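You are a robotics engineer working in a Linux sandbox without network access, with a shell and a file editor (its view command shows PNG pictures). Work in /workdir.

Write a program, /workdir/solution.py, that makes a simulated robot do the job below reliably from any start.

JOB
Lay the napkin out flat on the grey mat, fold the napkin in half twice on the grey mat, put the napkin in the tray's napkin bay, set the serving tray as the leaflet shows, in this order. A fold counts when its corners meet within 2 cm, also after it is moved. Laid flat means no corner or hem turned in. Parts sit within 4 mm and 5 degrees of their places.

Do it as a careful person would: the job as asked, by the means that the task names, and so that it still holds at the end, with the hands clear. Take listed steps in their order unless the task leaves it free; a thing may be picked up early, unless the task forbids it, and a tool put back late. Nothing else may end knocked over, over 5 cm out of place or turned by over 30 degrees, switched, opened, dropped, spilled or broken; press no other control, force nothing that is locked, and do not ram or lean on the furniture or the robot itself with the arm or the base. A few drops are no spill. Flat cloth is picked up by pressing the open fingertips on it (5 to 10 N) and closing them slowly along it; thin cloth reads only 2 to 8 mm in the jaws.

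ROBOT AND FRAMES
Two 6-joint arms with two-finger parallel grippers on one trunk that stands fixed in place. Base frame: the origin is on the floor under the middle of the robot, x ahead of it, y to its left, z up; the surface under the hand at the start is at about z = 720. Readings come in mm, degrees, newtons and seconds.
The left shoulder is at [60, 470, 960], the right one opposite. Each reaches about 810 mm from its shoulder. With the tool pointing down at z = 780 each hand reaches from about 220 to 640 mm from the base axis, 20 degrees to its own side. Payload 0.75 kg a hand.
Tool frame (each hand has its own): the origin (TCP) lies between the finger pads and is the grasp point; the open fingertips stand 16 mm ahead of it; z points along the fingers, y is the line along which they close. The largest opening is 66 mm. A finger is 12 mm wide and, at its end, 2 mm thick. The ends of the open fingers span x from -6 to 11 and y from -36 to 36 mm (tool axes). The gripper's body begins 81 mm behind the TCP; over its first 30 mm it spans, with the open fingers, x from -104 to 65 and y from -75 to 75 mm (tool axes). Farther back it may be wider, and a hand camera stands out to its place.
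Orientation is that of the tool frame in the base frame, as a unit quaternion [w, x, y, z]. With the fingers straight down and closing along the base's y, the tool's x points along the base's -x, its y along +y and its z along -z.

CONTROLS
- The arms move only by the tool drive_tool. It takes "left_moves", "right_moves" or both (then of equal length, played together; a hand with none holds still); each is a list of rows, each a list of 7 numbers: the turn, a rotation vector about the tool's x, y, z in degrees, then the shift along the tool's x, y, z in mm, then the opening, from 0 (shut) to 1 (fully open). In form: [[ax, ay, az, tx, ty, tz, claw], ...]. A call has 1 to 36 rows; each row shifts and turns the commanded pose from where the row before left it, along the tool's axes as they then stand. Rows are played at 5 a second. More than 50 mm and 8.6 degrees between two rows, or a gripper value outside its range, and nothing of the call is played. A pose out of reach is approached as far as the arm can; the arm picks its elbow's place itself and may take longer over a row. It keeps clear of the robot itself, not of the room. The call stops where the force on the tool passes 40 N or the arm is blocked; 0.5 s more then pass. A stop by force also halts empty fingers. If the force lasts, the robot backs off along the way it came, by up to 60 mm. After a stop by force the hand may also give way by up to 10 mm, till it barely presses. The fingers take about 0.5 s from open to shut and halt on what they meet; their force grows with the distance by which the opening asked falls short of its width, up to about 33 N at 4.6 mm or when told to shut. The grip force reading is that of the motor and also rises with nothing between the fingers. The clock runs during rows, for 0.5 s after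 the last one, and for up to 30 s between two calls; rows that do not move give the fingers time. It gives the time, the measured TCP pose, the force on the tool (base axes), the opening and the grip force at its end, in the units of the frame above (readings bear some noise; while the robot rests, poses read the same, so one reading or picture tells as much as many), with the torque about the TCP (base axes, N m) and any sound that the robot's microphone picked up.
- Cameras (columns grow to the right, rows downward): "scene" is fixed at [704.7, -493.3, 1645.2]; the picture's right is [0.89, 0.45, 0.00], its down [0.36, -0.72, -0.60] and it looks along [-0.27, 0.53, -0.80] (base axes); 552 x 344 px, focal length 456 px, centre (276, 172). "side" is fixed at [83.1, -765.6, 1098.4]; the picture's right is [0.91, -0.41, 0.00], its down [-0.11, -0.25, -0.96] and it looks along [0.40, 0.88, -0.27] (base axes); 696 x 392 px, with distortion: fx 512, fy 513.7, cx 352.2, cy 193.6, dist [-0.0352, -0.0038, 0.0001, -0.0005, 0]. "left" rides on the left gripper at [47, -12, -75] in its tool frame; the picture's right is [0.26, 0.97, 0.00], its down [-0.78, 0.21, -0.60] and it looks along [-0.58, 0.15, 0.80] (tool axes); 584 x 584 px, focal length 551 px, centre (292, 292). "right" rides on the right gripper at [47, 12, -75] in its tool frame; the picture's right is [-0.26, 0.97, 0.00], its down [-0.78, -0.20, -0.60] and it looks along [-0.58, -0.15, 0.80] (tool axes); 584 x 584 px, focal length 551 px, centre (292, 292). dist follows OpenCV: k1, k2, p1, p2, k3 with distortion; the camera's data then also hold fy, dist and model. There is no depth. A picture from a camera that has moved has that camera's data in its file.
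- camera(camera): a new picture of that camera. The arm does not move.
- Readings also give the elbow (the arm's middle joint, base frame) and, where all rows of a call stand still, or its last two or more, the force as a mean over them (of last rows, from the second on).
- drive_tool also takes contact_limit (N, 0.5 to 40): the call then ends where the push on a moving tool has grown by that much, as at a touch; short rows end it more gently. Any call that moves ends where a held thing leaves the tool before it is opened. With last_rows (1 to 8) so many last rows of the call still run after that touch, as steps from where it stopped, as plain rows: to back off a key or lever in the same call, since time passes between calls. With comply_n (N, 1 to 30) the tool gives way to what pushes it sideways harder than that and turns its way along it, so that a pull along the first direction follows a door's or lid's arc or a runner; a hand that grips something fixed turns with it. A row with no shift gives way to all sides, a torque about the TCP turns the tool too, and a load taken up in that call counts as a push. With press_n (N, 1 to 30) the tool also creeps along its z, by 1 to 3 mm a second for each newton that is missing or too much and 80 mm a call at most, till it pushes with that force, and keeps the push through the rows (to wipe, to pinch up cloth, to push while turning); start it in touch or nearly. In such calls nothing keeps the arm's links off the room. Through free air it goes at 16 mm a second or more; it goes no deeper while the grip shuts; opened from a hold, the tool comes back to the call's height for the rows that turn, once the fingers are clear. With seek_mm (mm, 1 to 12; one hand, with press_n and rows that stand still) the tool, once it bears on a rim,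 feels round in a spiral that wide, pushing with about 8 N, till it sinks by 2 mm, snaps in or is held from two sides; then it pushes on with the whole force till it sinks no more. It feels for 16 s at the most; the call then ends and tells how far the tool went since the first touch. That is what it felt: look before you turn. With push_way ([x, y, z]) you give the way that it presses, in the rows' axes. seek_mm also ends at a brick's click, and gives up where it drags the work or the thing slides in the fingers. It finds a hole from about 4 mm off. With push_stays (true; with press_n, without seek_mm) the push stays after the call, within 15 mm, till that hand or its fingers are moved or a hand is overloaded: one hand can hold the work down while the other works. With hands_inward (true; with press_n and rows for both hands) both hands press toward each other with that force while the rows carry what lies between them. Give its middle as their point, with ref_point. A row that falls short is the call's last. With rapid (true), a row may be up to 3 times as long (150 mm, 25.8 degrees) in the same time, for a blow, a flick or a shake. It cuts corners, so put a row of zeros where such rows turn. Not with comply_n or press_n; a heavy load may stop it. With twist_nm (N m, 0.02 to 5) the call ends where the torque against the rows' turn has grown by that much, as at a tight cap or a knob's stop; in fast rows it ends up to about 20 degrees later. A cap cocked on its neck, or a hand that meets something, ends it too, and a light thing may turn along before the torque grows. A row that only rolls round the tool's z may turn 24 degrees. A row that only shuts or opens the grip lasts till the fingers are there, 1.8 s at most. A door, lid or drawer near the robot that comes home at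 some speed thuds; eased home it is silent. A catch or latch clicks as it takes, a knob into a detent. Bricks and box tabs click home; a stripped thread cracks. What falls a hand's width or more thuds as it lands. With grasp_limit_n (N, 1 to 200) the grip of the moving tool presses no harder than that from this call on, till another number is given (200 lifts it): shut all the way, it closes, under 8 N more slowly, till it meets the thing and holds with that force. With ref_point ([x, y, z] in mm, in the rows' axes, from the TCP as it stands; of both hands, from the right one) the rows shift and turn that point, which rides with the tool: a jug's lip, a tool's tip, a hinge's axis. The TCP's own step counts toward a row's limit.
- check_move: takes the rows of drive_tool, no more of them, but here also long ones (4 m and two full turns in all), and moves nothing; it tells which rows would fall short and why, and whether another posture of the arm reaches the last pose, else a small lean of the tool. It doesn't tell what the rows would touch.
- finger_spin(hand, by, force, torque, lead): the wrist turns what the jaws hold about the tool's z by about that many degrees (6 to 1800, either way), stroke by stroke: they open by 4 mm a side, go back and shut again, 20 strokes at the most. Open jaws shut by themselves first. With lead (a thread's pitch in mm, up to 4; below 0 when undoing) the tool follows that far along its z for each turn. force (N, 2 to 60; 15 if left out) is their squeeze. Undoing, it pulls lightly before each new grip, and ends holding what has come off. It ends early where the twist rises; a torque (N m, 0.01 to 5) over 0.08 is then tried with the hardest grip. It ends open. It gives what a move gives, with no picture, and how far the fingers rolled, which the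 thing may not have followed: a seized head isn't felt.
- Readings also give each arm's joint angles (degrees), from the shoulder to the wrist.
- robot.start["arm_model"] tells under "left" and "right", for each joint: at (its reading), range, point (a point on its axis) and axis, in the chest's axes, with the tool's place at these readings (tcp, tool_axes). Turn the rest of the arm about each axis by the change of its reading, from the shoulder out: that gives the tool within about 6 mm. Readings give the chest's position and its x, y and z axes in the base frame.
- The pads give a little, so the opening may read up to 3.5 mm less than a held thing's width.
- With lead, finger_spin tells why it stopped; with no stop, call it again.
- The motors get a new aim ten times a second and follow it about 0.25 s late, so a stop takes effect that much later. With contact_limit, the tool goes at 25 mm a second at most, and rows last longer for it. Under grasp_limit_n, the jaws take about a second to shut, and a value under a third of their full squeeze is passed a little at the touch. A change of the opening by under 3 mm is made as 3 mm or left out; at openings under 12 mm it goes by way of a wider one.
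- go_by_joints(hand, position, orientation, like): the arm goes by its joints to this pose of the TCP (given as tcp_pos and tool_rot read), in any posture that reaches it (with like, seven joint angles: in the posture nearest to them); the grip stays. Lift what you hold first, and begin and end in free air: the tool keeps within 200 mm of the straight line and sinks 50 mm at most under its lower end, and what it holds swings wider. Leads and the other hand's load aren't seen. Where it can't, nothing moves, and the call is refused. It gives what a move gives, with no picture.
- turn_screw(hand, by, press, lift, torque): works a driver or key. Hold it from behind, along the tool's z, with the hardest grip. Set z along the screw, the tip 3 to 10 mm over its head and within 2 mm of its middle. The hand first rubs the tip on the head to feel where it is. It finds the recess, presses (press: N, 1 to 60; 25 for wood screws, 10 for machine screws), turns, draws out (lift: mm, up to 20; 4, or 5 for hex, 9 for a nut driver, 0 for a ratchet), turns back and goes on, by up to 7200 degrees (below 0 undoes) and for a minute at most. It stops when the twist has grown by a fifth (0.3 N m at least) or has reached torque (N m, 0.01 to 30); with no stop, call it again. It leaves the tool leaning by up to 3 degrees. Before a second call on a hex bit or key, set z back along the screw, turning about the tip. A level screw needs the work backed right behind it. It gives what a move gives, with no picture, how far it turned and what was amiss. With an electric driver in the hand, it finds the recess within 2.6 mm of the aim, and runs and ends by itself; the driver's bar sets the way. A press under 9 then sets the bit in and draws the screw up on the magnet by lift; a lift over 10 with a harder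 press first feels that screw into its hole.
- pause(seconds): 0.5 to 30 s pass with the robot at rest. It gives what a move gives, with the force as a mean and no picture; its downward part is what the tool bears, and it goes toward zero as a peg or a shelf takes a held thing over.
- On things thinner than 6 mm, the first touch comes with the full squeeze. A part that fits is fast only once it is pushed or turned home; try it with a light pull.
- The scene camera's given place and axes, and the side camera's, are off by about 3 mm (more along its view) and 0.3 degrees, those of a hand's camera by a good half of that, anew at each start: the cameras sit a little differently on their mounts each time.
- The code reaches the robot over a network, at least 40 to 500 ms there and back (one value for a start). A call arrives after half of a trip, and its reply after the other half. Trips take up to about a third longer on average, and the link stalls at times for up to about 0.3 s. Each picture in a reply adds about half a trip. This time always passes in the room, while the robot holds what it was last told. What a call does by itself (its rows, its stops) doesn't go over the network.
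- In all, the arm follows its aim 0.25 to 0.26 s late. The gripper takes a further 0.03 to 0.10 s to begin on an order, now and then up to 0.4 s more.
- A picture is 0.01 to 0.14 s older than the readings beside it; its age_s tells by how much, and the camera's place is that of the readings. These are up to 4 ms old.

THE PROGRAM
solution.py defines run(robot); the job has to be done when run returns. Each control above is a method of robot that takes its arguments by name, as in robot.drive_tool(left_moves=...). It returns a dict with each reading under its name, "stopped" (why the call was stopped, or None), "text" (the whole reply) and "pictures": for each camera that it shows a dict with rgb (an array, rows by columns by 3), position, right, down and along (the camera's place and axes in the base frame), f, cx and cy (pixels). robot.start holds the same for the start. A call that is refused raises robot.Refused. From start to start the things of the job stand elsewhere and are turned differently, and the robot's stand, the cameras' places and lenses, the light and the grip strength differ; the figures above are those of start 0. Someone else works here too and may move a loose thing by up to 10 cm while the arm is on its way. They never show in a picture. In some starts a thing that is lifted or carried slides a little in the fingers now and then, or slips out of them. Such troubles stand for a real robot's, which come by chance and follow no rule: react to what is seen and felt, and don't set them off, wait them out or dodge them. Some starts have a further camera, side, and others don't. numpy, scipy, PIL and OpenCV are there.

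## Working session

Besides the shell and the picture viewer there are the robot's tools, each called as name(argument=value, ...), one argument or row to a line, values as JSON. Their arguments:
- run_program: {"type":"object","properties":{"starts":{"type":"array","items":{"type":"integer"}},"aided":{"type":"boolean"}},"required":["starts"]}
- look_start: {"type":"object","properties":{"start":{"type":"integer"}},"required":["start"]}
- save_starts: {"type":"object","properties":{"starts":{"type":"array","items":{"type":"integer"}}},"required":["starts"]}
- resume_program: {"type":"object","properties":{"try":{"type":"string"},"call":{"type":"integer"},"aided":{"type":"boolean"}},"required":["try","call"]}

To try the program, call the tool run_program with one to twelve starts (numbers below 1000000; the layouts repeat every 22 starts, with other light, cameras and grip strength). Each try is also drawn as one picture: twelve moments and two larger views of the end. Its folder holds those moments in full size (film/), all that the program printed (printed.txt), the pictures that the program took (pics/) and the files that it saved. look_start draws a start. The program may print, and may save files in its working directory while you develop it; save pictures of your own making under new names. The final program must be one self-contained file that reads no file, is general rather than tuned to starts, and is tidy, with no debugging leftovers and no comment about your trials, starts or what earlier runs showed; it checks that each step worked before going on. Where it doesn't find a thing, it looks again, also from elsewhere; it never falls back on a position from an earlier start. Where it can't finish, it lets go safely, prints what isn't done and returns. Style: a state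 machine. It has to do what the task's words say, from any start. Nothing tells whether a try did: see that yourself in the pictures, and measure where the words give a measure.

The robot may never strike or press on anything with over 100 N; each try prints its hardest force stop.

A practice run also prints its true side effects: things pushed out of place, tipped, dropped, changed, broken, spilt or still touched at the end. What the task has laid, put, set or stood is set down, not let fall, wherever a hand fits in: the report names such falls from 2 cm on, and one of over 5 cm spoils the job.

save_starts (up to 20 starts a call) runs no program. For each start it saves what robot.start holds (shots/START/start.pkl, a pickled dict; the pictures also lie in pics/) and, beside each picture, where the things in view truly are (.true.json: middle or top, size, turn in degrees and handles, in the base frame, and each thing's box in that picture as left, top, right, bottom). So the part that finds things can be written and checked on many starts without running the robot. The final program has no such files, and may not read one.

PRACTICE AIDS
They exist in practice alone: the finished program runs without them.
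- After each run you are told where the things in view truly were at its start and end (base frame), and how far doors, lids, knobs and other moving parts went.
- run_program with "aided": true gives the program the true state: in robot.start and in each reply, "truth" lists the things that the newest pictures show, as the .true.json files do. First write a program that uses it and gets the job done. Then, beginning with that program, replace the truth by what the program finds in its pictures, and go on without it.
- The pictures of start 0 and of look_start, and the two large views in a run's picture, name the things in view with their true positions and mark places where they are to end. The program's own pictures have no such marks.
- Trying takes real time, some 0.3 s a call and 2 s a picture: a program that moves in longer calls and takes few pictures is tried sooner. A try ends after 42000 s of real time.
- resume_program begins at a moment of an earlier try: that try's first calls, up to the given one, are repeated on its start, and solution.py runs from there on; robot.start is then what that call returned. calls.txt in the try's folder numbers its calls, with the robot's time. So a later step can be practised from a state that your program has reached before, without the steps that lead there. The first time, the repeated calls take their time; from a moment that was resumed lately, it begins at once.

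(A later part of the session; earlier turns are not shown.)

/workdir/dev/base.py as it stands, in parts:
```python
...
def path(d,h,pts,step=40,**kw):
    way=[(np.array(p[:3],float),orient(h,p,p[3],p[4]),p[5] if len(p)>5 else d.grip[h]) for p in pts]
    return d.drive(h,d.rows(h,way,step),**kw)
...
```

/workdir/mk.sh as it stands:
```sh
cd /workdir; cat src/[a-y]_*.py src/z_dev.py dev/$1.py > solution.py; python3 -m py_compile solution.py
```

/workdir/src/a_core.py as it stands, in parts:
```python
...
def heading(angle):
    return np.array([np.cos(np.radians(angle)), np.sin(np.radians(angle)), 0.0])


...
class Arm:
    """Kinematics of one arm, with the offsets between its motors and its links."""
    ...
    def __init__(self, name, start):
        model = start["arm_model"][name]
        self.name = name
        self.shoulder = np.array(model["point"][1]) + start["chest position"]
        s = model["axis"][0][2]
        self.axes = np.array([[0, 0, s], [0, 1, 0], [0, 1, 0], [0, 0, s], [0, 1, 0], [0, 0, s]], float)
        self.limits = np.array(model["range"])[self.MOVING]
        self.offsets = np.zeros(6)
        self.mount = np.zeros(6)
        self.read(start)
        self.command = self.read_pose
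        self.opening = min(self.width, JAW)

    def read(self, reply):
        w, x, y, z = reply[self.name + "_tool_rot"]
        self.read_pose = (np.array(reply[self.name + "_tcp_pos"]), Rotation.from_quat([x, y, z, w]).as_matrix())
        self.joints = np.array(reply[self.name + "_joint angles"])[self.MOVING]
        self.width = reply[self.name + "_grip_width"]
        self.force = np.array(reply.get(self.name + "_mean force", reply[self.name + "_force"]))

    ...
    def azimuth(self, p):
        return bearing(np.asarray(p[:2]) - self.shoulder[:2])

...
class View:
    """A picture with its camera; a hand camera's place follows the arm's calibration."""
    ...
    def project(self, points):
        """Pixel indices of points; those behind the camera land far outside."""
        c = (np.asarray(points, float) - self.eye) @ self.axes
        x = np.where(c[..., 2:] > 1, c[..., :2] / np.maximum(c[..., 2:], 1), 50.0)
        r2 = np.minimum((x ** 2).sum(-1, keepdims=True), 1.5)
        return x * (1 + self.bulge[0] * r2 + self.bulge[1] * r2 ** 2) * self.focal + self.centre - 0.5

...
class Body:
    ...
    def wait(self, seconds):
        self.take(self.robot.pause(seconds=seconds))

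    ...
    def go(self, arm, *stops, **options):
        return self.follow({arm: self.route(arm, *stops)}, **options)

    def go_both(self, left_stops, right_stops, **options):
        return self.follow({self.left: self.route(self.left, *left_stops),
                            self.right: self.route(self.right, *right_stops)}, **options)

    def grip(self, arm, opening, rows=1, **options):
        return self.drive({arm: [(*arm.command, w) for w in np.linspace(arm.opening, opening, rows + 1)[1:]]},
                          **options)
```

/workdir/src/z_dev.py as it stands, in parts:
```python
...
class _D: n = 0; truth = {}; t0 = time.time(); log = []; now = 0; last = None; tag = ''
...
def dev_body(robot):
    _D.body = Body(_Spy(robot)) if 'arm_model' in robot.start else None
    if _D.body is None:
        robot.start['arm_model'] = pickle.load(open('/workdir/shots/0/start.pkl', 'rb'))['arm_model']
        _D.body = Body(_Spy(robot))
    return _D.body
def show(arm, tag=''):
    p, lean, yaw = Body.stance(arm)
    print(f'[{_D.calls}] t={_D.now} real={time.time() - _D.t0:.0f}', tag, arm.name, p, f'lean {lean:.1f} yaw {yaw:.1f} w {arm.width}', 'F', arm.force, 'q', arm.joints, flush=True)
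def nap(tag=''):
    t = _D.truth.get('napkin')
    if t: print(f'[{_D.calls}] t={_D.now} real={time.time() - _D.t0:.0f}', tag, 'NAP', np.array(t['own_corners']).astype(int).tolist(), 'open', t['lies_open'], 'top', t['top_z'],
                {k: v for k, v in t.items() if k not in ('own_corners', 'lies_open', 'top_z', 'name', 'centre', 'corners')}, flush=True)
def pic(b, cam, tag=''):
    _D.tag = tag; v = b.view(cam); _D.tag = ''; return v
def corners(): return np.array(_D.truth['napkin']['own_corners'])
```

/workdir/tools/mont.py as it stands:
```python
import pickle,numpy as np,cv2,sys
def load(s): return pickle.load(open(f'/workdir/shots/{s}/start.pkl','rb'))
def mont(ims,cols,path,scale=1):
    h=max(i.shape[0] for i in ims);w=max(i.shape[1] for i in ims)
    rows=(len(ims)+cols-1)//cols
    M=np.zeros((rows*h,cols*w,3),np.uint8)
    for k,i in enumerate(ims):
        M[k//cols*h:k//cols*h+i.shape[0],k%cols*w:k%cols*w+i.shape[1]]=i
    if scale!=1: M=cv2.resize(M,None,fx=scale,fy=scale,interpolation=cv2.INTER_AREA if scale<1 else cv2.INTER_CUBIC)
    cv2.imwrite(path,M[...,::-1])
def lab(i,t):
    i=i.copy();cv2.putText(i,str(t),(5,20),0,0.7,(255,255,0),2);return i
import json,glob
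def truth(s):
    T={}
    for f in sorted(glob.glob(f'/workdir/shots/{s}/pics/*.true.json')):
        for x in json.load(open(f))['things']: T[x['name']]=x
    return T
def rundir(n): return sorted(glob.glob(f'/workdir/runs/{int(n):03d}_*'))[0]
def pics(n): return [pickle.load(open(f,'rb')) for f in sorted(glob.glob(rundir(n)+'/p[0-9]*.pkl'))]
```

```bash
cd /workdir; for r in runs/010*; do stat -c '%y %n' $r/solution.py $r/p000.pkl $r/log.pkl; done; python3 -c "
import pickle,numpy as np,glob
np.set_printoptions(suppress=True,precision=2,linewidth=200)
for f in sorted(glob.glob('runs/010*/log.pkl')):
  L=pickle.load(open(f,'rb'))
  for side in ('left','right'):
    l=[x for x in L if x[0]==side]
    E=np.array([(b[1]-b[2]) for a,b in zip(l,l[1:])]);S=np.array([np.sign(b[2]-a[2])*(abs(b[2]-a[2])>2) for a,b in zip(l,l[1:])])
    o=[]
    for j in range(6):
        k=S[:,j]!=0
        if k.sum()>2:
            A=np.c_[S[k,j],np.ones(k.sum())];c=np.linalg.lstsq(A,E[k,j],rcond=None)[0];o.append([*c,np.std(A@c-E[k,j])])
        else:o.append([np.nan]*3)
    print(f[5:-8],side,'band',np.array(o)[:,0],'bias',np.array(o)[:,1],'sd',np.array(o)[:,2], 'j5',E[:,3])
"
```

```text
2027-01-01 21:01:49.225543940 +0000 runs/010_start0/solution.py
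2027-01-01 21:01:53.264500769 +0000 runs/010_start0/p000.pkl
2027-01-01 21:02:37.796153160 +0000 runs/010_start0/log.pkl
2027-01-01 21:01:49.554001115 +0000 runs/010_start10/solution.py
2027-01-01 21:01:53.944894100 +0000 runs/010_start10/p000.pkl
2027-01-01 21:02:34.499468142 +0000 runs/010_start10/log.pkl
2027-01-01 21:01:49.762393084 +0000 runs/010_start3/solution.py
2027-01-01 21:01:55.009712667 +0000 runs/010_start3/p000.pkl
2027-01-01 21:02:38.541146983 +0000 runs/010_start3/log.pkl
010_start0 left band [-0.04  0.2   0.23   nan  0.15  0.02] bias [ 0.09 -0.04  0.1    nan -0.13  0.19] sd [0.16 0.24 0.33  nan 0.27 0.31] j5 [ 0.2 -0.4 -0.  -0.6 -0.6  0.1 -0. ]
010_start0 right band [ 0.06  0.49  0.44   nan  0.32 -0.04] bias [ 0.05 -0.09 -0.1    nan -0.04  0.27] sd [0.08 0.18 0.29  nan 0.3  0.29] j5 [-0.4  0.  -0.7  0.  -0.1 -0.6 -0.9]
010_start10 left band [0.07 0.12 0.28  nan 0.13 0.12] bias [-0.1  -0.27  0.29   nan -0.34 -0.11] sd [0.05 0.19 0.22  nan 0.15 0.09] j5 [ 0.4 -0.   0.5 -0.  -0.   0.4  0.3]
010_start10 right band [0.13 0.5  0.48  nan 0.37 0.14] bias [-0.23 -0.41 -0.37   nan -0.03 -0.4 ] sd [0.19 0.29 0.22  nan 0.14 0.18] j5 [0.7 1.1 0.9 1.  1.3 0.8 1.1]
010_start3 left band [0.03 0.27 0.47  nan 0.18 0.05] bias [ 0.17  0.3  -0.24   nan  0.1   0.36] sd [0.08 0.24 0.36  nan 0.33 0.16] j5 [-0.1 -0.5 -0.  -0.9 -0.9 -0.3 -0.4]
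010_start3 right band [0.12 0.39 0.36  nan 0.26 0.17] bias [ 0.12 -0.37  0.06   nan -0.1   0.09] sd [0.1  0.29 0.2   nan 0.16 0.27] j5 [ 0.1  0.4  0.   0.4  0.7 -0.2 -0.3]
```

```bash
cd /workdir; cat >> src/z_dev.py <<'E'
CAL = {0: ([0.49, -0.24, 0.06, 0.15, -0.57, -0.59, -0.03, -0.08, -0.04, -0.34, 0.55, -3.87], [0.43, -0.07, -0.17, -2.81, 2.13, 2.0, 0.18, 0.01, 0.01, -0.1, 1.25, 0.32]),
       3: ([-0.14, -0.22, 0.55, 0.44, -0.07, -0.29, 0.11, -0.24, -0.07, -0.92, -1.06, -0.46], [-0.04, 0.12, -0.04, 0.07, 0.72, -4.19, 0.18, 0.02, 0.02, -0.54, -0.83, 2.7]),
       10: ([-0.21, 0.22, -0.36, 0.44, 0.45, -1.82, -0.11, -0.05, -0.02, -1.07, 0.14, -0.43], [-0.94, -0.19, 0.43, 2.69, -0.52, -1.23, -0.19, 0.07, 0.06, -1.13, -0.41, -3.04])}
import os
def start_no(): return int(os.getcwd().split('start')[-1].split('_')[0])
def load_cal(b):
    f = f'/workdir/cal/{start_no()}.pkl'
    c = pickle.load(open(f, 'rb')) if os.path.exists(f) else CAL[start_no()]
    for a, v in zip(b.arms, c):
        a.offsets, a.mount = np.array(v[:6]), np.array(v[6:])
        if _D.last[a.name + '_grip_force'] > 5: a.opening = 0
def save_cal(b):
    os.makedirs('/workdir/cal', exist_ok=True)
    pickle.dump([np.r_[a.offsets, a.mount] for a in b.arms], open(f'/workdir/cal/{start_no()}.pkl', 'wb'))
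E
cat > dev/e6.py <<'E'
def run(robot):
    b=dev_body(robot); L,R=b.arms; load_cal(b)
    b.go_both([((380,230,1190),15,-30)],[((300,-150,880),52,None)],speed=150); b.wait(1); show(L); show(R)
    pic(b,R); nap()
    for yaw in (30,90,-90,-150):
        b.go(L,((380,230,1190),15,yaw)); b.wait(0.5); pic(b,R,str(yaw)); nap()
E
sh mk.sh e6
```

```text
(no output)
```

resume_program(
  try="008_start0",
  call=23,
  aided=true,
)

```text
start 0: the program ran to its end; ended at 63 s after 15 calls; force stops 0; side effects: table napkin is still touched; picture: runs/011_start0/film.png
truly, at the start (base frame, mm): napkin middle [333.0, 119.0, 747.0], its own corners [[267.0, 235.0, 727.0], [263.0, 62.0, 727.0], [325.0, 111.0, 797.0], [442.0, 194.0, 727.0]], 21% lying open; grey mat top [468.0, 520.0, 720.0], turned -90.0 degrees; serving tray middle [363.0, 120.0, 730.0], turned -102.0 degrees; oil cruet middle [547.0, -129.0, 767.0], turned -163.0 degrees; yellow stopper middle [545.0, -200.0, 733.0], turned -137.0 degrees; salt pot middle [290.0, -90.0, 743.0], turned 93.0 degrees; blue lid middle [442.0, -228.0, 732.0], turned -61.0 degrees; oregano pot middle [417.0, -126.0, 743.0], turned -5.0 degrees; green lid middle [299.0, -188.0, 732.0], turned -81.0 degrees; pepper pot middle [219.0, -120.0, 743.0], turned 157.0 degrees; black lid middle [228.0, -198.0, 732.0], turned -110.0 degrees; caper jar middle [393.0, -375.0, 753.0], turned -90.0 degrees; olive oil tin middle [262.0, -375.0, 740.0], turned 0.0 degrees; sea salt box middle [483.0, -370.0, 740.0], turned -86.0 degrees; tray leaflet middle [732.0, -8.0, 853.0], turned -90.0 degrees
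truly, at the end (base frame, mm): napkin middle [361.0, 229.0, 942.0], its own corners [[397.0, 245.0, 1191.0], [402.0, 193.0, 849.0], [306.0, 296.0, 763.0], [348.0, 270.0, 858.0]], 9% lying open; grey mat top [468.0, 520.0, 720.0], turned -90.0 degrees; tray's napkin bay top [324.0, 128.0, 726.0], turned -102.0 degrees; serving tray middle [363.0, 120.0, 730.0], turned -102.0 degrees; oil cruet middle [547.0, -129.0, 767.0], turned -163.0 degrees; yellow stopper middle [545.0, -200.0, 733.0], turned -137.0 degrees; salt pot middle [290.0, -90.0, 743.0], turned 93.0 degrees; blue lid middle [442.0, -228.0, 732.0], turned -61.0 degrees; oregano pot middle [417.0, -126.0, 743.0], turned -5.0 degrees; green lid middle [299.0, -188.0, 732.0], turned -81.0 degrees; pepper pot middle [219.0, -120.0, 743.0], turned 157.0 degrees; black lid middle [228.0, -198.0, 732.0], turned -110.0 degrees; olive oil tin middle [262.0, -375.0, 740.0], turned 0.0 degrees; caper jar middle [393.0, -375.0, 753.0], turned -90.0 degrees; sea salt box middle [483.0, -370.0, 740.0], turned -86.0 degrees; shipping label middle [543.0, -495.0, 795.0], turned -90.0 degrees
[2] t=42.5 real=25  left [ 375.3  233.4 1192.5] lean 15.3 yaw -30.5 w 1.5 F [-5.2  3.9 -5.2] q [ 36.5   2.2  62.8  -0.4 100.5   7.1]
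[2] t=42.5 real=25  right [ 300.7 -144.2  885. ] lean 52.4 yaw 81.0 w 66.1 F [0.5 1.1 3.8] q [ 53.    3.8 142.4   2.5 -20.5 -29.3]
[3] t=42.5 real=27  NAP [[358, 247, 1181], [431, 261, 853], [360, 148, 771], [344, 234, 868]] open 0.09 top 1193.0 {}
[6] t=46.8 real=50  NAP [[358, 222, 1185], [384, 293, 849], [424, 168, 766], [342, 210, 868]] open 0.09 top 1191.0 {}
[9] t=51.0 real=73  NAP [[378, 210, 1191], [327, 254, 841], [458, 260, 758], [389, 187, 863]] open 0.09 top 1191.0 {}
[12] t=58.5 real=114  NAP [[378, 256, 1185], [424, 237, 855], [297, 180, 768], [332, 239, 865]] open 0.09 top 1191.0 {}
[15] t=62.9 real=142  NAP [[397, 245, 1191], [399, 192, 849], [310, 298, 763], [348, 271, 859]] open 0.08 top 1191.0 {}
```

```bash
cd /workdir; cat >> tools/geo.py <<'E'
import types
def lib():
    m=types.ModuleType('lib'); src=''.join(open(f).read() for f in sorted(glob.glob('/workdir/src/[a-y]_*.py')))
    exec(compile(src,'lib','exec'),m.__dict__); return m
_model=load(0)['arm_model']
def mkview(S,p):
    arm=None
    if p['cam'] in('left','right'):
        st=dict(p['read']);st['arm_model']=_model
        arm=S.Arm(p['cam'],st)
        if 'cal' in p: arm.offsets,arm.mount=p['cal'][p['cam']]
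    return S.View(p['cam'],p,arm)
def tr(p,name):
    for t in p['truth'] or []:
        if t['name']==name: return t
def marked(S,p):
    v=mkview(S,p);im=p['rgb'].copy();n=tr(p,'napkin')
    if n:
        for k,u in enumerate(v.project(np.array(n['own_corners']))):
            if abs(u).max()<3000:
                cv2.circle(im,tuple(int(x) for x in u),6,(0,255,255),1);cv2.putText(im,str(k),(int(u[0])+7,int(u[1])),0,0.5,(0,255,255),1)
    return im
E
cat > tools/mv.py <<'E'
import sys;sys.path.insert(0,'/workdir/tools')
from geo import *
import mont as M_
S=lib()
d=sys.argv[1]
P=pics(d); idx=eval(sys.argv[2]) if len(sys.argv)>2 else range(len(P))
cols=int(sys.argv[3]) if len(sys.argv)>3 else 4
sc=float(sys.argv[4]) if len(sys.argv)>4 else 0.6
mont([lab(marked(S,P[i]),f"{i} {P[i]['tag']}") for i in idx if i<len(P)],cols,'/workdir/view/m.png',sc)
E
sed -i "s|^def rundir.*|def rundir(n):\n    n=str(n).split(':');return sorted(glob.glob(f'/workdir/runs/{int(n[0]):03d}_start'+(n[1] if len(n)>1 else '*')))[0]|" tools/mont.py
python3 tools/mv.py 11 "range(20)" 3 0.9
```

```text
(no output)
```

View /workdir/view/m.png

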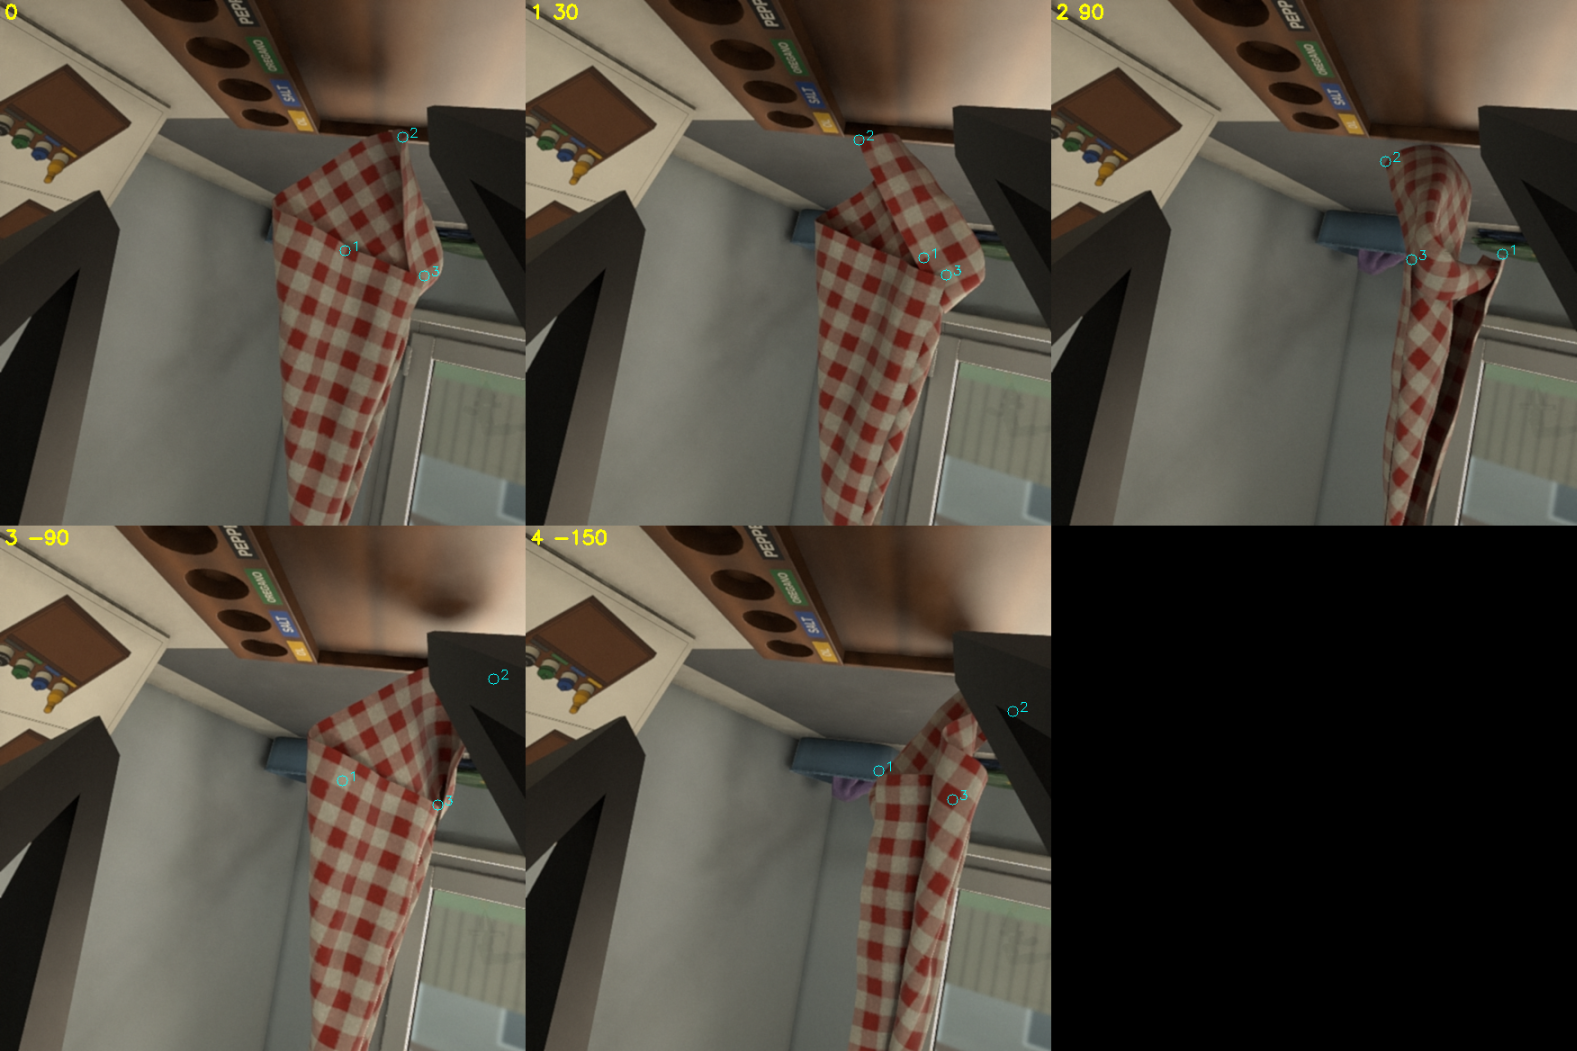

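```bash
cd /workdir; cat > dev/e7.py <<'E'
def run(robot):
    b=dev_body(robot); L,R=b.arms; load_cal(b)
    b.go_both([((380,130,1190),25,100)],[((290,-40,860),80,None)],speed=150); b.wait(1.5); show(L); show(R)
    pic(b,R); nap()
    c=corners()[1]; az=R.azimuth(c)
    p=c+[0,0,14]+heading(az)*8
    b.go(R,(p-heading(az)*70,80,az,44)); pic(b,R); nap(); 
    c=corners()[1]; p=c+[0,0,16]+heading(az)*8
    b.go(R,(p,80,az,44),speed=80); pic(b,R); b.grip(R,0,2); show(R); nap()
    b.go_both([((480,400,1120),40,None)],[((480,85,1120),75,None)],speed=120); b.wait(1); pic(b,'side'); pic(b,'scene'); nap(); show(L); show(R)
E
sh mk.sh e7
```

```text
(no output)
```

resume_program(
  try="008_start0",
  call=23,
  aided=true,
)

```text
start 0: the program ran to its end; ended at 63 s after 12 calls; force stops 0; side effects: table napkin is still touched; picture: runs/012_start0/film.png
truly, at the start (base frame, mm): napkin middle [333.0, 119.0, 747.0], its own corners [[267.0, 235.0, 727.0], [263.0, 62.0, 727.0], [325.0, 111.0, 797.0], [442.0, 194.0, 727.0]], 21% lying open; grey mat top [468.0, 520.0, 720.0], turned -90.0 degrees; serving tray middle [363.0, 120.0, 730.0], turned -102.0 degrees; oil cruet middle [547.0, -129.0, 767.0], turned -163.0 degrees; yellow stopper middle [545.0, -200.0, 733.0], turned -137.0 degrees; salt pot middle [290.0, -90.0, 743.0], turned 93.0 degrees; blue lid middle [442.0, -228.0, 732.0], turned -61.0 degrees; oregano pot middle [417.0, -126.0, 743.0], turned -5.0 degrees; green lid middle [299.0, -188.0, 732.0], turned -81.0 degrees; pepper pot middle [219.0, -120.0, 743.0], turned 157.0 degrees; black lid middle [228.0, -198.0, 732.0], turned -110.0 degrees; caper jar middle [393.0, -375.0, 753.0], turned -90.0 degrees;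 olive oil tin middle [262.0, -375.0, 740.0], turned 0.0 degrees; sea salt box middle [483.0, -370.0, 740.0], turned -86.0 degrees; tray leaflet middle [732.0, -8.0, 853.0], turned -90.0 degrees
truly, at the end (base frame, mm): napkin middle [495.0, 232.0, 1002.0], its own corners [[485.0, 379.0, 1118.0], [477.0, 90.0, 1098.0], [514.0, 18.0, 927.0], [500.0, 344.0, 796.0]], 14% lying open; grey mat top [468.0, 520.0, 720.0], turned -90.0 degrees; tray's napkin bay top [324.0, 128.0, 726.0], turned -102.0 degrees; serving tray middle [363.0, 120.0, 730.0], turned -102.0 degrees; oil cruet middle [547.0, -129.0, 767.0], turned -163.0 degrees; yellow stopper middle [545.0, -200.0, 733.0], turned -137.0 degrees; salt pot middle [290.0, -90.0, 743.0], turned 93.0 degrees; blue lid middle [442.0, -228.0, 732.0], turned -61.0 degrees; oregano pot middle [417.0, -126.0, 743.0], turned -5.0 degrees; green lid middle [299.0, -188.0, 732.0], turned -81.0 degrees; pepper pot middle [219.0, -120.0, 743.0], turned 157.0 degrees; black lid middle [228.0, -198.0, 732.0], turned -110.0 degrees; tray leaflet middle [732.0, -8.0, 853.0], turned -90.0 degrees
[2] t=45.0 real=38  left [ 374.   132.  1193.6] lean 25.3 yaw 99.0 w 1.5 F [-5.2  5.7 -6. ] q [ 47.    8.8  56.4  -0.9  90.3 147. ]
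[2] t=45.0 real=38  right [291.7 -34.6 865.7] lean 80.3 yaw 81.1 w 66.1 F [1.  0.8 3.4] q [ 61.6  31.3 131.5   3.1 -64.8 -21.4]
[3] t=45.0 real=40  NAP [[380, 111, 1196], [342, 116, 837], [433, 210, 756], [433, 108, 860]] open 0.08 top 1196.0 {}
[5] t=47.6 real=53  NAP [[381, 111, 1196], [339, 120, 837], [434, 210, 756], [429, 108, 859]] open 0.09 top 1196.0 {}
[8] t=56.7 real=101  right [342.1 130.6 853.7] lean 79.7 yaw 64.3 w 2.7 F [-2.2 -4.7  2.1] q [ 64.4  49.1  89.    2.8 -39.6  -1.6]
[8] t=56.7 real=101  NAP [[381, 111, 1197], [339, 127, 838], [453, 177, 755], [401, 94, 859]] open 0.08 top 1197.0 {}
[12] t=62.2 real=144  NAP [[485, 379, 1118], [477, 90, 1098], [508, 15, 928], [499, 344, 796]] open 0.14 top 1120.0 {}
[12] t=62.2 real=144  left [ 479.7  398.9 1119.6] lean 40.0 yaw 99.0 w 1.5 F [ 6.8 -2.1  2.9] q [  8.7 -11.5 100.3   1.   52.  108.1]
[12] t=62.2 real=144  right [ 478.6   91.8 1106.1] lean 73.3 yaw 64.4 w 2.7 F [-3.5 -2.6 -3.9] q [ 52.8  32.2  61.8   4.   10.8 -14.3]
```

```bash
cd /workdir; python3 tools/mv.py 12 "range(20)" 3 0.7
```

```text
(no output)
```

View /workdir/view/m.png

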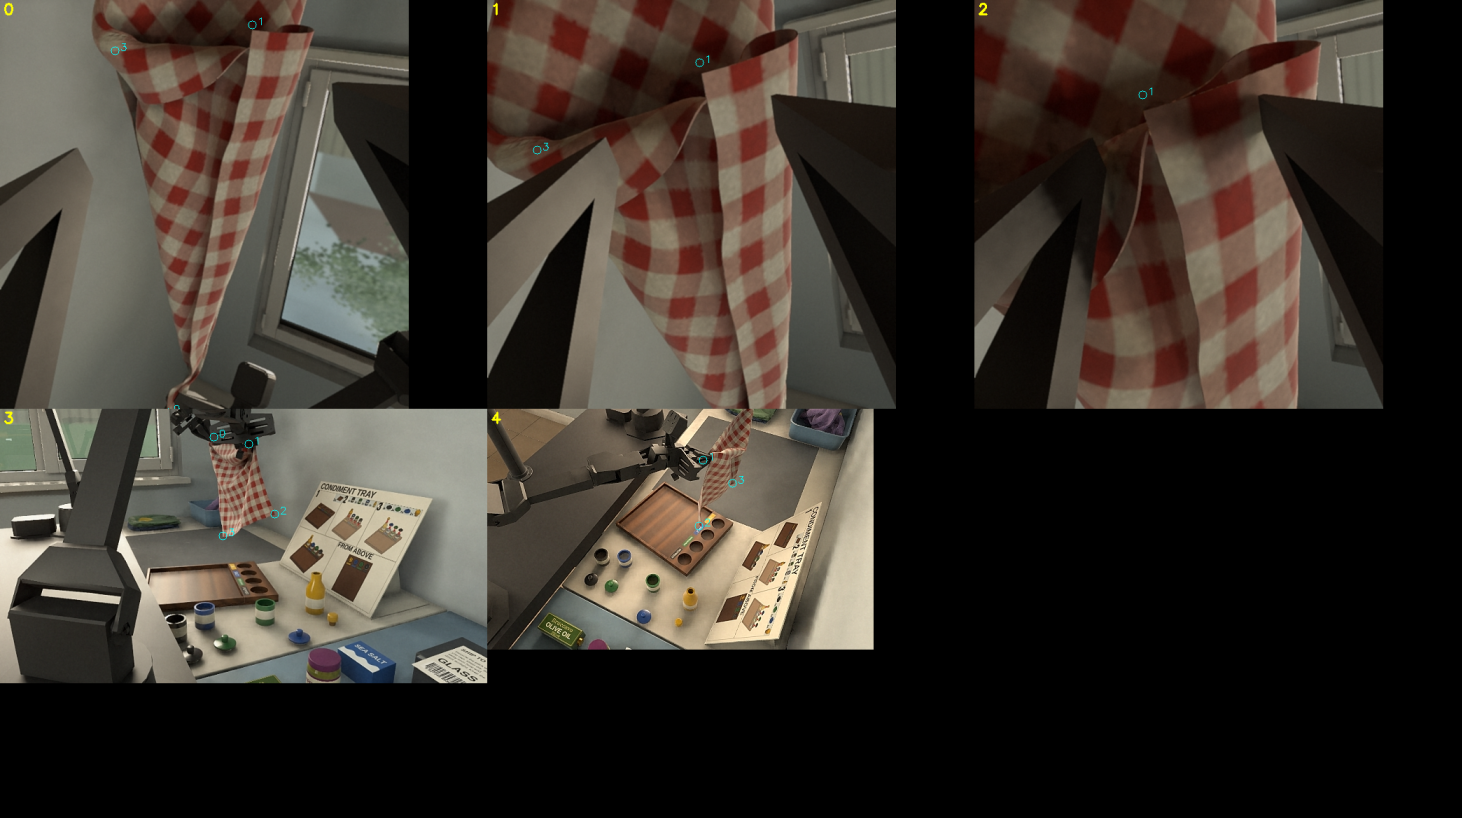

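```bash
cd /workdir; ls; ls src dev tools runs; cat src/a_core.py
```

```text
__pycache__
dev
mk.sh
pics
runs
shots
solution.py
src
start0
tools
view
dev:
base.py
c1.py
e1.py
e2.py
e3.py
e4.py
e5.py
e6.py
e7.py

runs:
003_start0
004_start0
005_start0
006_start0
007_start0
008_start0
009_start0
010_start0
010_start10
010_start3
011_start0
012_start0

src:
a_core.py
b_calib.py
z_dev.py

tools:
ba.py
ba1.py
geo.py
mont.py
mv.py
"""Lay out and fold a napkin, put it in the tray's bay and set the condiment tray.

Lengths are in mm and angles in degrees; places are in the robot's base frame.
"""
import cv2
import numpy as np
from scipy import ndimage
from scipy.optimize import least_squares
from scipy.spatial.transform import Rotation

TABLE = 720.0
UP = np.array([0.0, 0.0, 1.0])


class Trouble(Exception):
    """A step did not work out."""


# ---------------------------------------------------------------- geometry

def turn(*vector):
    return Rotation.from_rotvec(np.ravel(vector), degrees=True).as_matrix()


def turn_vector(matrix):
    return Rotation.from_matrix(matrix).as_rotvec(degrees=True)


def norm(v):
    return np.linalg.norm(v, axis=-1)


def unit(v):
    v = np.asarray(v, float)
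    return v / np.maximum(norm(v), 1e-9)[..., None]


def heading(angle):
    return np.array([np.cos(np.radians(angle)), np.sin(np.radians(angle)), 0.0])


def bearing(v):
    return np.degrees(np.arctan2(v[1], v[0]))


def wrap(angle, period=360.0):
    return (angle + period / 2) % period - period / 2


def at(p, z):
    return np.array([p[0], p[1], z], float)


def ease(t):
    return t * t * (3 - 2 * t)


# -------------------------------------------------------------------- arms

JAW = 66.0          # widest opening
TIP = 16.0          # the fingertips stand this far ahead of the TCP
FINGERS_DOWN = np.diag([-1.0, 1.0, -1.0])


class Arm:
    """Kinematics of one arm, with the offsets between its motors and its links."""

    LINKS = np.array([[0, 0, 0], [60, 0, 300], [0, 0, 300], [0, 0, 0], [0, 0, 0], [0, 0, 200]], float)
    MOVING = [0, 1, 3, 4, 5, 6]

    def __init__(self, name, start):
        model = start["arm_model"][name]
        self.name = name
        self.shoulder = np.array(model["point"][1]) + start["chest position"]
        s = model["axis"][0][2]
        self.axes = np.array([[0, 0, s], [0, 1, 0], [0, 1, 0], [0, 0, s], [0, 1, 0], [0, 0, s]], float)
        self.limits = np.array(model["range"])[self.MOVING]
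        self.offsets = np.zeros(6)
        self.mount = np.zeros(6)
        self.read(start)
        self.command = self.read_pose
        self.opening = min(self.width, JAW)

    def read(self, reply):
        w, x, y, z = reply[self.name + "_tool_rot"]
        self.read_pose = (np.array(reply[self.name + "_tcp_pos"]), Rotation.from_quat([x, y, z, w]).as_matrix())
        self.joints = np.array(reply[self.name + "_joint angles"])[self.MOVING]
        self.width = reply[self.name + "_grip_width"]
        self.force = np.array(reply.get(self.name + "_mean force", reply[self.name + "_force"]))

    def chain(self, q):
        """The tool's pose, and each joint's axis and place."""
        p, R, axes, places = self.shoulder, np.eye(3), [], []
        for axis, link, angle in zip(self.axes, self.LINKS, q):
            axes.append(R @ axis)
            places.append(p)
            R = R @ turn(axis * angle)
            p = p + R @ link
        return p, R, np.array(axes), np.array(places)

    def solve(self, p, R):
        """Joint angles for a pose, elbow up; None if it is too far or too near."""
        wrist = p - R @ self.LINKS[5] - self.shoulder
        upper, fore, far = norm(self.LINKS[1]), norm(self.LINKS[2]), norm(wrist)
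        if not 60 < far < upper + fore - 2:
            return None
        crank = np.degrees(np.arctan2(self.LINKS[1, 0], self.LINKS[1, 2]))
        lean = np.degrees(np.arctan2(norm(wrist[:2]), wrist[2])
                          - np.arccos((upper ** 2 + far ** 2 - fore ** 2) / (2 * upper * far)))
        bend = np.degrees(np.arccos((far ** 2 - upper ** 2 - fore ** 2) / (2 * upper * fore)))
        rest = (turn(0, 0, bearing(wrist)) @ turn(0, lean + bend, 0)).T @ R
        roll = wrap(bearing(rest[:, 2]), 180)
        rest = turn(0, 0, -roll) @ rest
        pitch = np.degrees(np.arctan2(rest[0, 2], rest[2, 2]))
        spin = bearing((turn(0, -pitch, 0) @ rest)[:, 0])
        s = self.axes[0, 2]
        return np.array([s * bearing(wrist), lean - crank, bend + crank, s * roll, pitch, s * spin])

    def reaches(self, p, R, margin=3.0):
        q = self.solve(p, R)
        if q is None or q[2] < 22:
            return False
        return bool(np.all(q > self.limits[:, 0] + margin) and np.all(q < self.limits[:, 1] - margin))

    def error(self, q, offsets=None):
        """The shift and turn that take a read pose to the true one."""
        p, R = self.chain(q)[:2]
        true_p, true_R = self.chain(q + (self.offsets if offsets is None else offsets))[:2]
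        change = true_R @ R.T
        return true_p - change @ p, change

    @property
    def pose(self):
        shift, change = self.error(self.joints)
        return shift + change @ self.read_pose[0], change @ self.read_pose[1]

    @property
    def place(self):
        return self.pose[0]

    def to_motors(self, p, R):
        q = self.solve(p, R)
        if q is None:
            raise Trouble(f"the {self.name} hand cannot reach {np.round(p)}")
        return self.chain(q - self.offsets)[:2]

    def azimuth(self, p):
        return bearing(np.asarray(p[:2]) - self.shoulder[:2])

    def attitude(self, p, lean=0.0, yaw=None):
        """Fingers down, leaning away from the shoulder; the camera looks toward yaw."""
        azimuth = self.azimuth(p)
        roll = 0.0 if yaw is None else yaw - azimuth
        return turn(0, 0, azimuth) @ turn(0, -lean, 0) @ turn(0, 0, roll) @ FINGERS_DOWN

    def least_lean(self, p, most=100, ahead=0.0):
        """The smallest lean with which a point that far ahead of the TCP is reached."""
        for lean in np.arange(0, most + 1, 2.0):
            R = self.attitude(p, lean)
            if self.reaches(p - R[:, 2] * ahead, R):
                return lean
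        return None


# ---------------------------------------------------------------- pictures

FINGER_SHAPES = ([[0, 118], [135, 105], [132, 195], [0, 435]],
                 [[445, 245], [472, 192], [584, 255], [584, 584], [505, 584]])


class View:
    """A picture with its camera; a hand camera's place follows the arm's calibration."""

    def __init__(self, name, picture, arm=None):
        self.name, self.arm, self.rgb = name, arm, np.asarray(picture["rgb"])
        self.focal = np.array([picture["f"], picture.get("fy", picture["f"])])
        self.centre = np.array([picture["cx"], picture["cy"]])
        self.bulge = np.array(picture.get("dist", [0.0, 0.0]))[:2]
        u, _, v = np.linalg.svd(np.array([picture["right"], picture["down"], picture["along"]]).T)
        self.given = (np.array(picture["position"], float), u @ v)
        self.joints = arm.joints if arm else None
        self.width = arm.width if arm else None
        self.locate()

    def located(self, offsets, mount):
        p, R = self.given
        shift, change = self.arm.error(self.joints, offsets)
        return shift + change @ (p + R @ mount[3:]), change @ R @ turn(mount[:3])

    def locate(self):
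        self.eye, self.axes = self.located(self.arm.offsets, self.arm.mount) if self.arm else self.given

    def project(self, points):
        """Pixel indices of points; those behind the camera land far outside."""
        c = (np.asarray(points, float) - self.eye) @ self.axes
        x = np.where(c[..., 2:] > 1, c[..., :2] / np.maximum(c[..., 2:], 1), 50.0)
        r2 = np.minimum((x ** 2).sum(-1, keepdims=True), 1.5)
        return x * (1 + self.bulge[0] * r2 + self.bulge[1] * r2 ** 2) * self.focal + self.centre - 0.5

    def own_rays(self, pixels):
        x = seen = (np.asarray(pixels, float) + 0.5 - self.centre) / self.focal
        for _ in range(4):
            r2 = (x ** 2).sum(-1, keepdims=True)
            x = seen / (1 + self.bulge[0] * r2 + self.bulge[1] * r2 ** 2)
        return unit(np.concatenate([x, np.ones_like(x[..., :1])], -1))

    def on_level(self, pixels, z):
        rays = self.own_rays(pixels) @ self.axes.T
        return self.eye + rays * ((z - self.eye[2]) / np.minimum(rays[..., 2:], -1e-3))

    def free(self):
        """The part of the picture that the open fingers leave free."""
        mask = np.ones(self.rgb.shape[:2], np.uint8)
        if self.arm:
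            for shape in FINGER_SHAPES:
                cv2.fillPoly(mask, [np.array(shape)], 0)
            mask = cv2.erode(mask if self.name == "left" else mask[:, ::-1].copy(), np.ones((11, 11), np.uint8))
        return mask


# ------------------------------------------------------------------ motion

class Body:
    """Both arms and the cameras, moved in true poses."""

    ROW_MM, ROW_DEGREES, ROWS = 48.0, 8.2, 36

    def __init__(self, robot):
        self.robot = robot
        self.left, self.right = Arm("left", robot.start), Arm("right", robot.start)
        self.arms = (self.left, self.right)

    def other(self, arm):
        return self.right if arm is self.left else self.left

    def take(self, reply):
        for arm in self.arms:
            arm.read(reply)
        return reply

    def view(self, camera):
        arm = camera if isinstance(camera, Arm) else None
        name = arm.name if arm else camera
        return View(name, self.robot.camera(camera=name)["pictures"][name], arm)

    def wait(self, seconds):
        self.take(self.robot.pause(seconds=seconds))

    def drive(self, aims, **options):
        """Play rows through the aims, {arm: [(place, axes, opening), ...]} as the motors read them."""
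        count = len(next(iter(aims.values())))
        for first in range(0, count, self.ROWS):
            moves = {}
            for arm, poses in aims.items():
                rows = moves[arm.name + "_moves"] = []
                for p, R, opening in poses[first:first + self.ROWS]:
                    last_p, last_R = arm.command
                    row = [*turn_vector(last_R.T @ R), *(last_R.T @ (p - last_p)), np.clip(opening / JAW, 0, 1)]
                    rows.append([float(v) for v in row])
                    arm.command, arm.opening = (p, R), opening
            stopped = self.take(self.robot.drive_tool(**moves, **options))["stopped"]
            if stopped or "press_n" in options:
                for arm in aims:
                    arm.command = arm.read_pose
            if stopped:
                return stopped
        return None

    def follow(self, curves, speed=200.0, eased=True, **options):
        """Move along curves, {arm: t -> (place, axes, opening)} with t from 0 to 1, at up to speed mm/s."""
        fine = np.linspace(0, 1, 25)
        effort = np.zeros(len(fine) - 1)
        begins = {}
        for arm, curve in curves.items():
            poses = [arm.to_motors(*curve(t)[:2]) for t in fine]
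            begins[arm] = (arm.command[0] - poses[0][0], turn_vector(arm.command[1] @ poses[0][1].T))
            poses = [self.blend(pose, begins[arm], t) for pose, t in zip(poses, fine)]
            effort = np.maximum(effort, [max(norm(b[0] - a[0]) / min(speed / 5, self.ROW_MM - 3),
                                             norm(turn_vector(a[1].T @ b[1])) / (self.ROW_DEGREES - 0.6))
                                         for a, b in zip(poses, poses[1:])])
        done = np.concatenate([[0], np.cumsum(effort + 1e-6)])
        ramp = 2 if eased and done[-1] > 2 else 0
        count = int(np.ceil(done[-1])) + ramp
        steps = np.minimum(np.minimum(np.arange(count) + 1, count - np.arange(count)), ramp + 1)
        times = np.interp(np.cumsum(steps) / steps.sum() * done[-1], done, fine)
        aims = {arm: [(*self.blend(arm.to_motors(*curve(t)[:2]), begins[arm], t), curve(t)[2]) for t in times]
                for arm, curve in curves.items()}
        return self.drive(aims, **options)

    @staticmethod
    def blend(pose, gap, t):
        return pose[0] + gap[0] * (1 - t), turn(gap[1] * (1 - t)) @ pose[1]

    @staticmethod
    def stance(arm):
        """The tool's place, lean and yaw, as attitude() takes them."""
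        p, R = arm.pose
        azimuth = arm.azimuth(p)
        local = turn(0, 0, -azimuth) @ R @ FINGERS_DOWN
        lean = np.degrees(np.arctan2(-local[0, 2], local[2, 2]))
        return p, lean, azimuth + bearing((turn(0, lean, 0) @ local)[:, 0])

    def route(self, arm, *stops):
        """A curve from here through stops (place, lean, yaw[, opening]); None keeps a value."""
        p, lean, yaw = self.stance(arm)
        keys = [[*p, lean, wrap(yaw - arm.azimuth(p)), arm.opening]]
        for stop in stops:
            p, lean, yaw, opening = (*stop, None, None, None)[:4]
            last = keys[-1]
            yaw = last[4] + arm.azimuth(last) if yaw is None else yaw
            keys.append([*p, last[3] if lean is None else lean, wrap(yaw - arm.azimuth(p)),
                         last[5] if opening is None else opening])
        keys = np.array(keys, float)

        def curve(t):
            k = np.array([np.interp(t * len(stops), np.arange(len(keys)), column) for column in keys.T])
            return k[:3], arm.attitude(k, k[3], k[4] + arm.azimuth(k)), k[5]
        return curve

    def go(self, arm, *stops, **options):
        return self.follow({arm: self.route(arm, *stops)}, **options)

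    def go_both(self, left_stops, right_stops, **options):
        return self.follow({self.left: self.route(self.left, *left_stops),
                            self.right: self.route(self.right, *right_stops)}, **options)

    def grip(self, arm, opening, rows=1, **options):
        return self.drive({arm: [(*arm.command, w) for w in np.linspace(arm.opening, opening, rows + 1)[1:]]},
                          **options)
```

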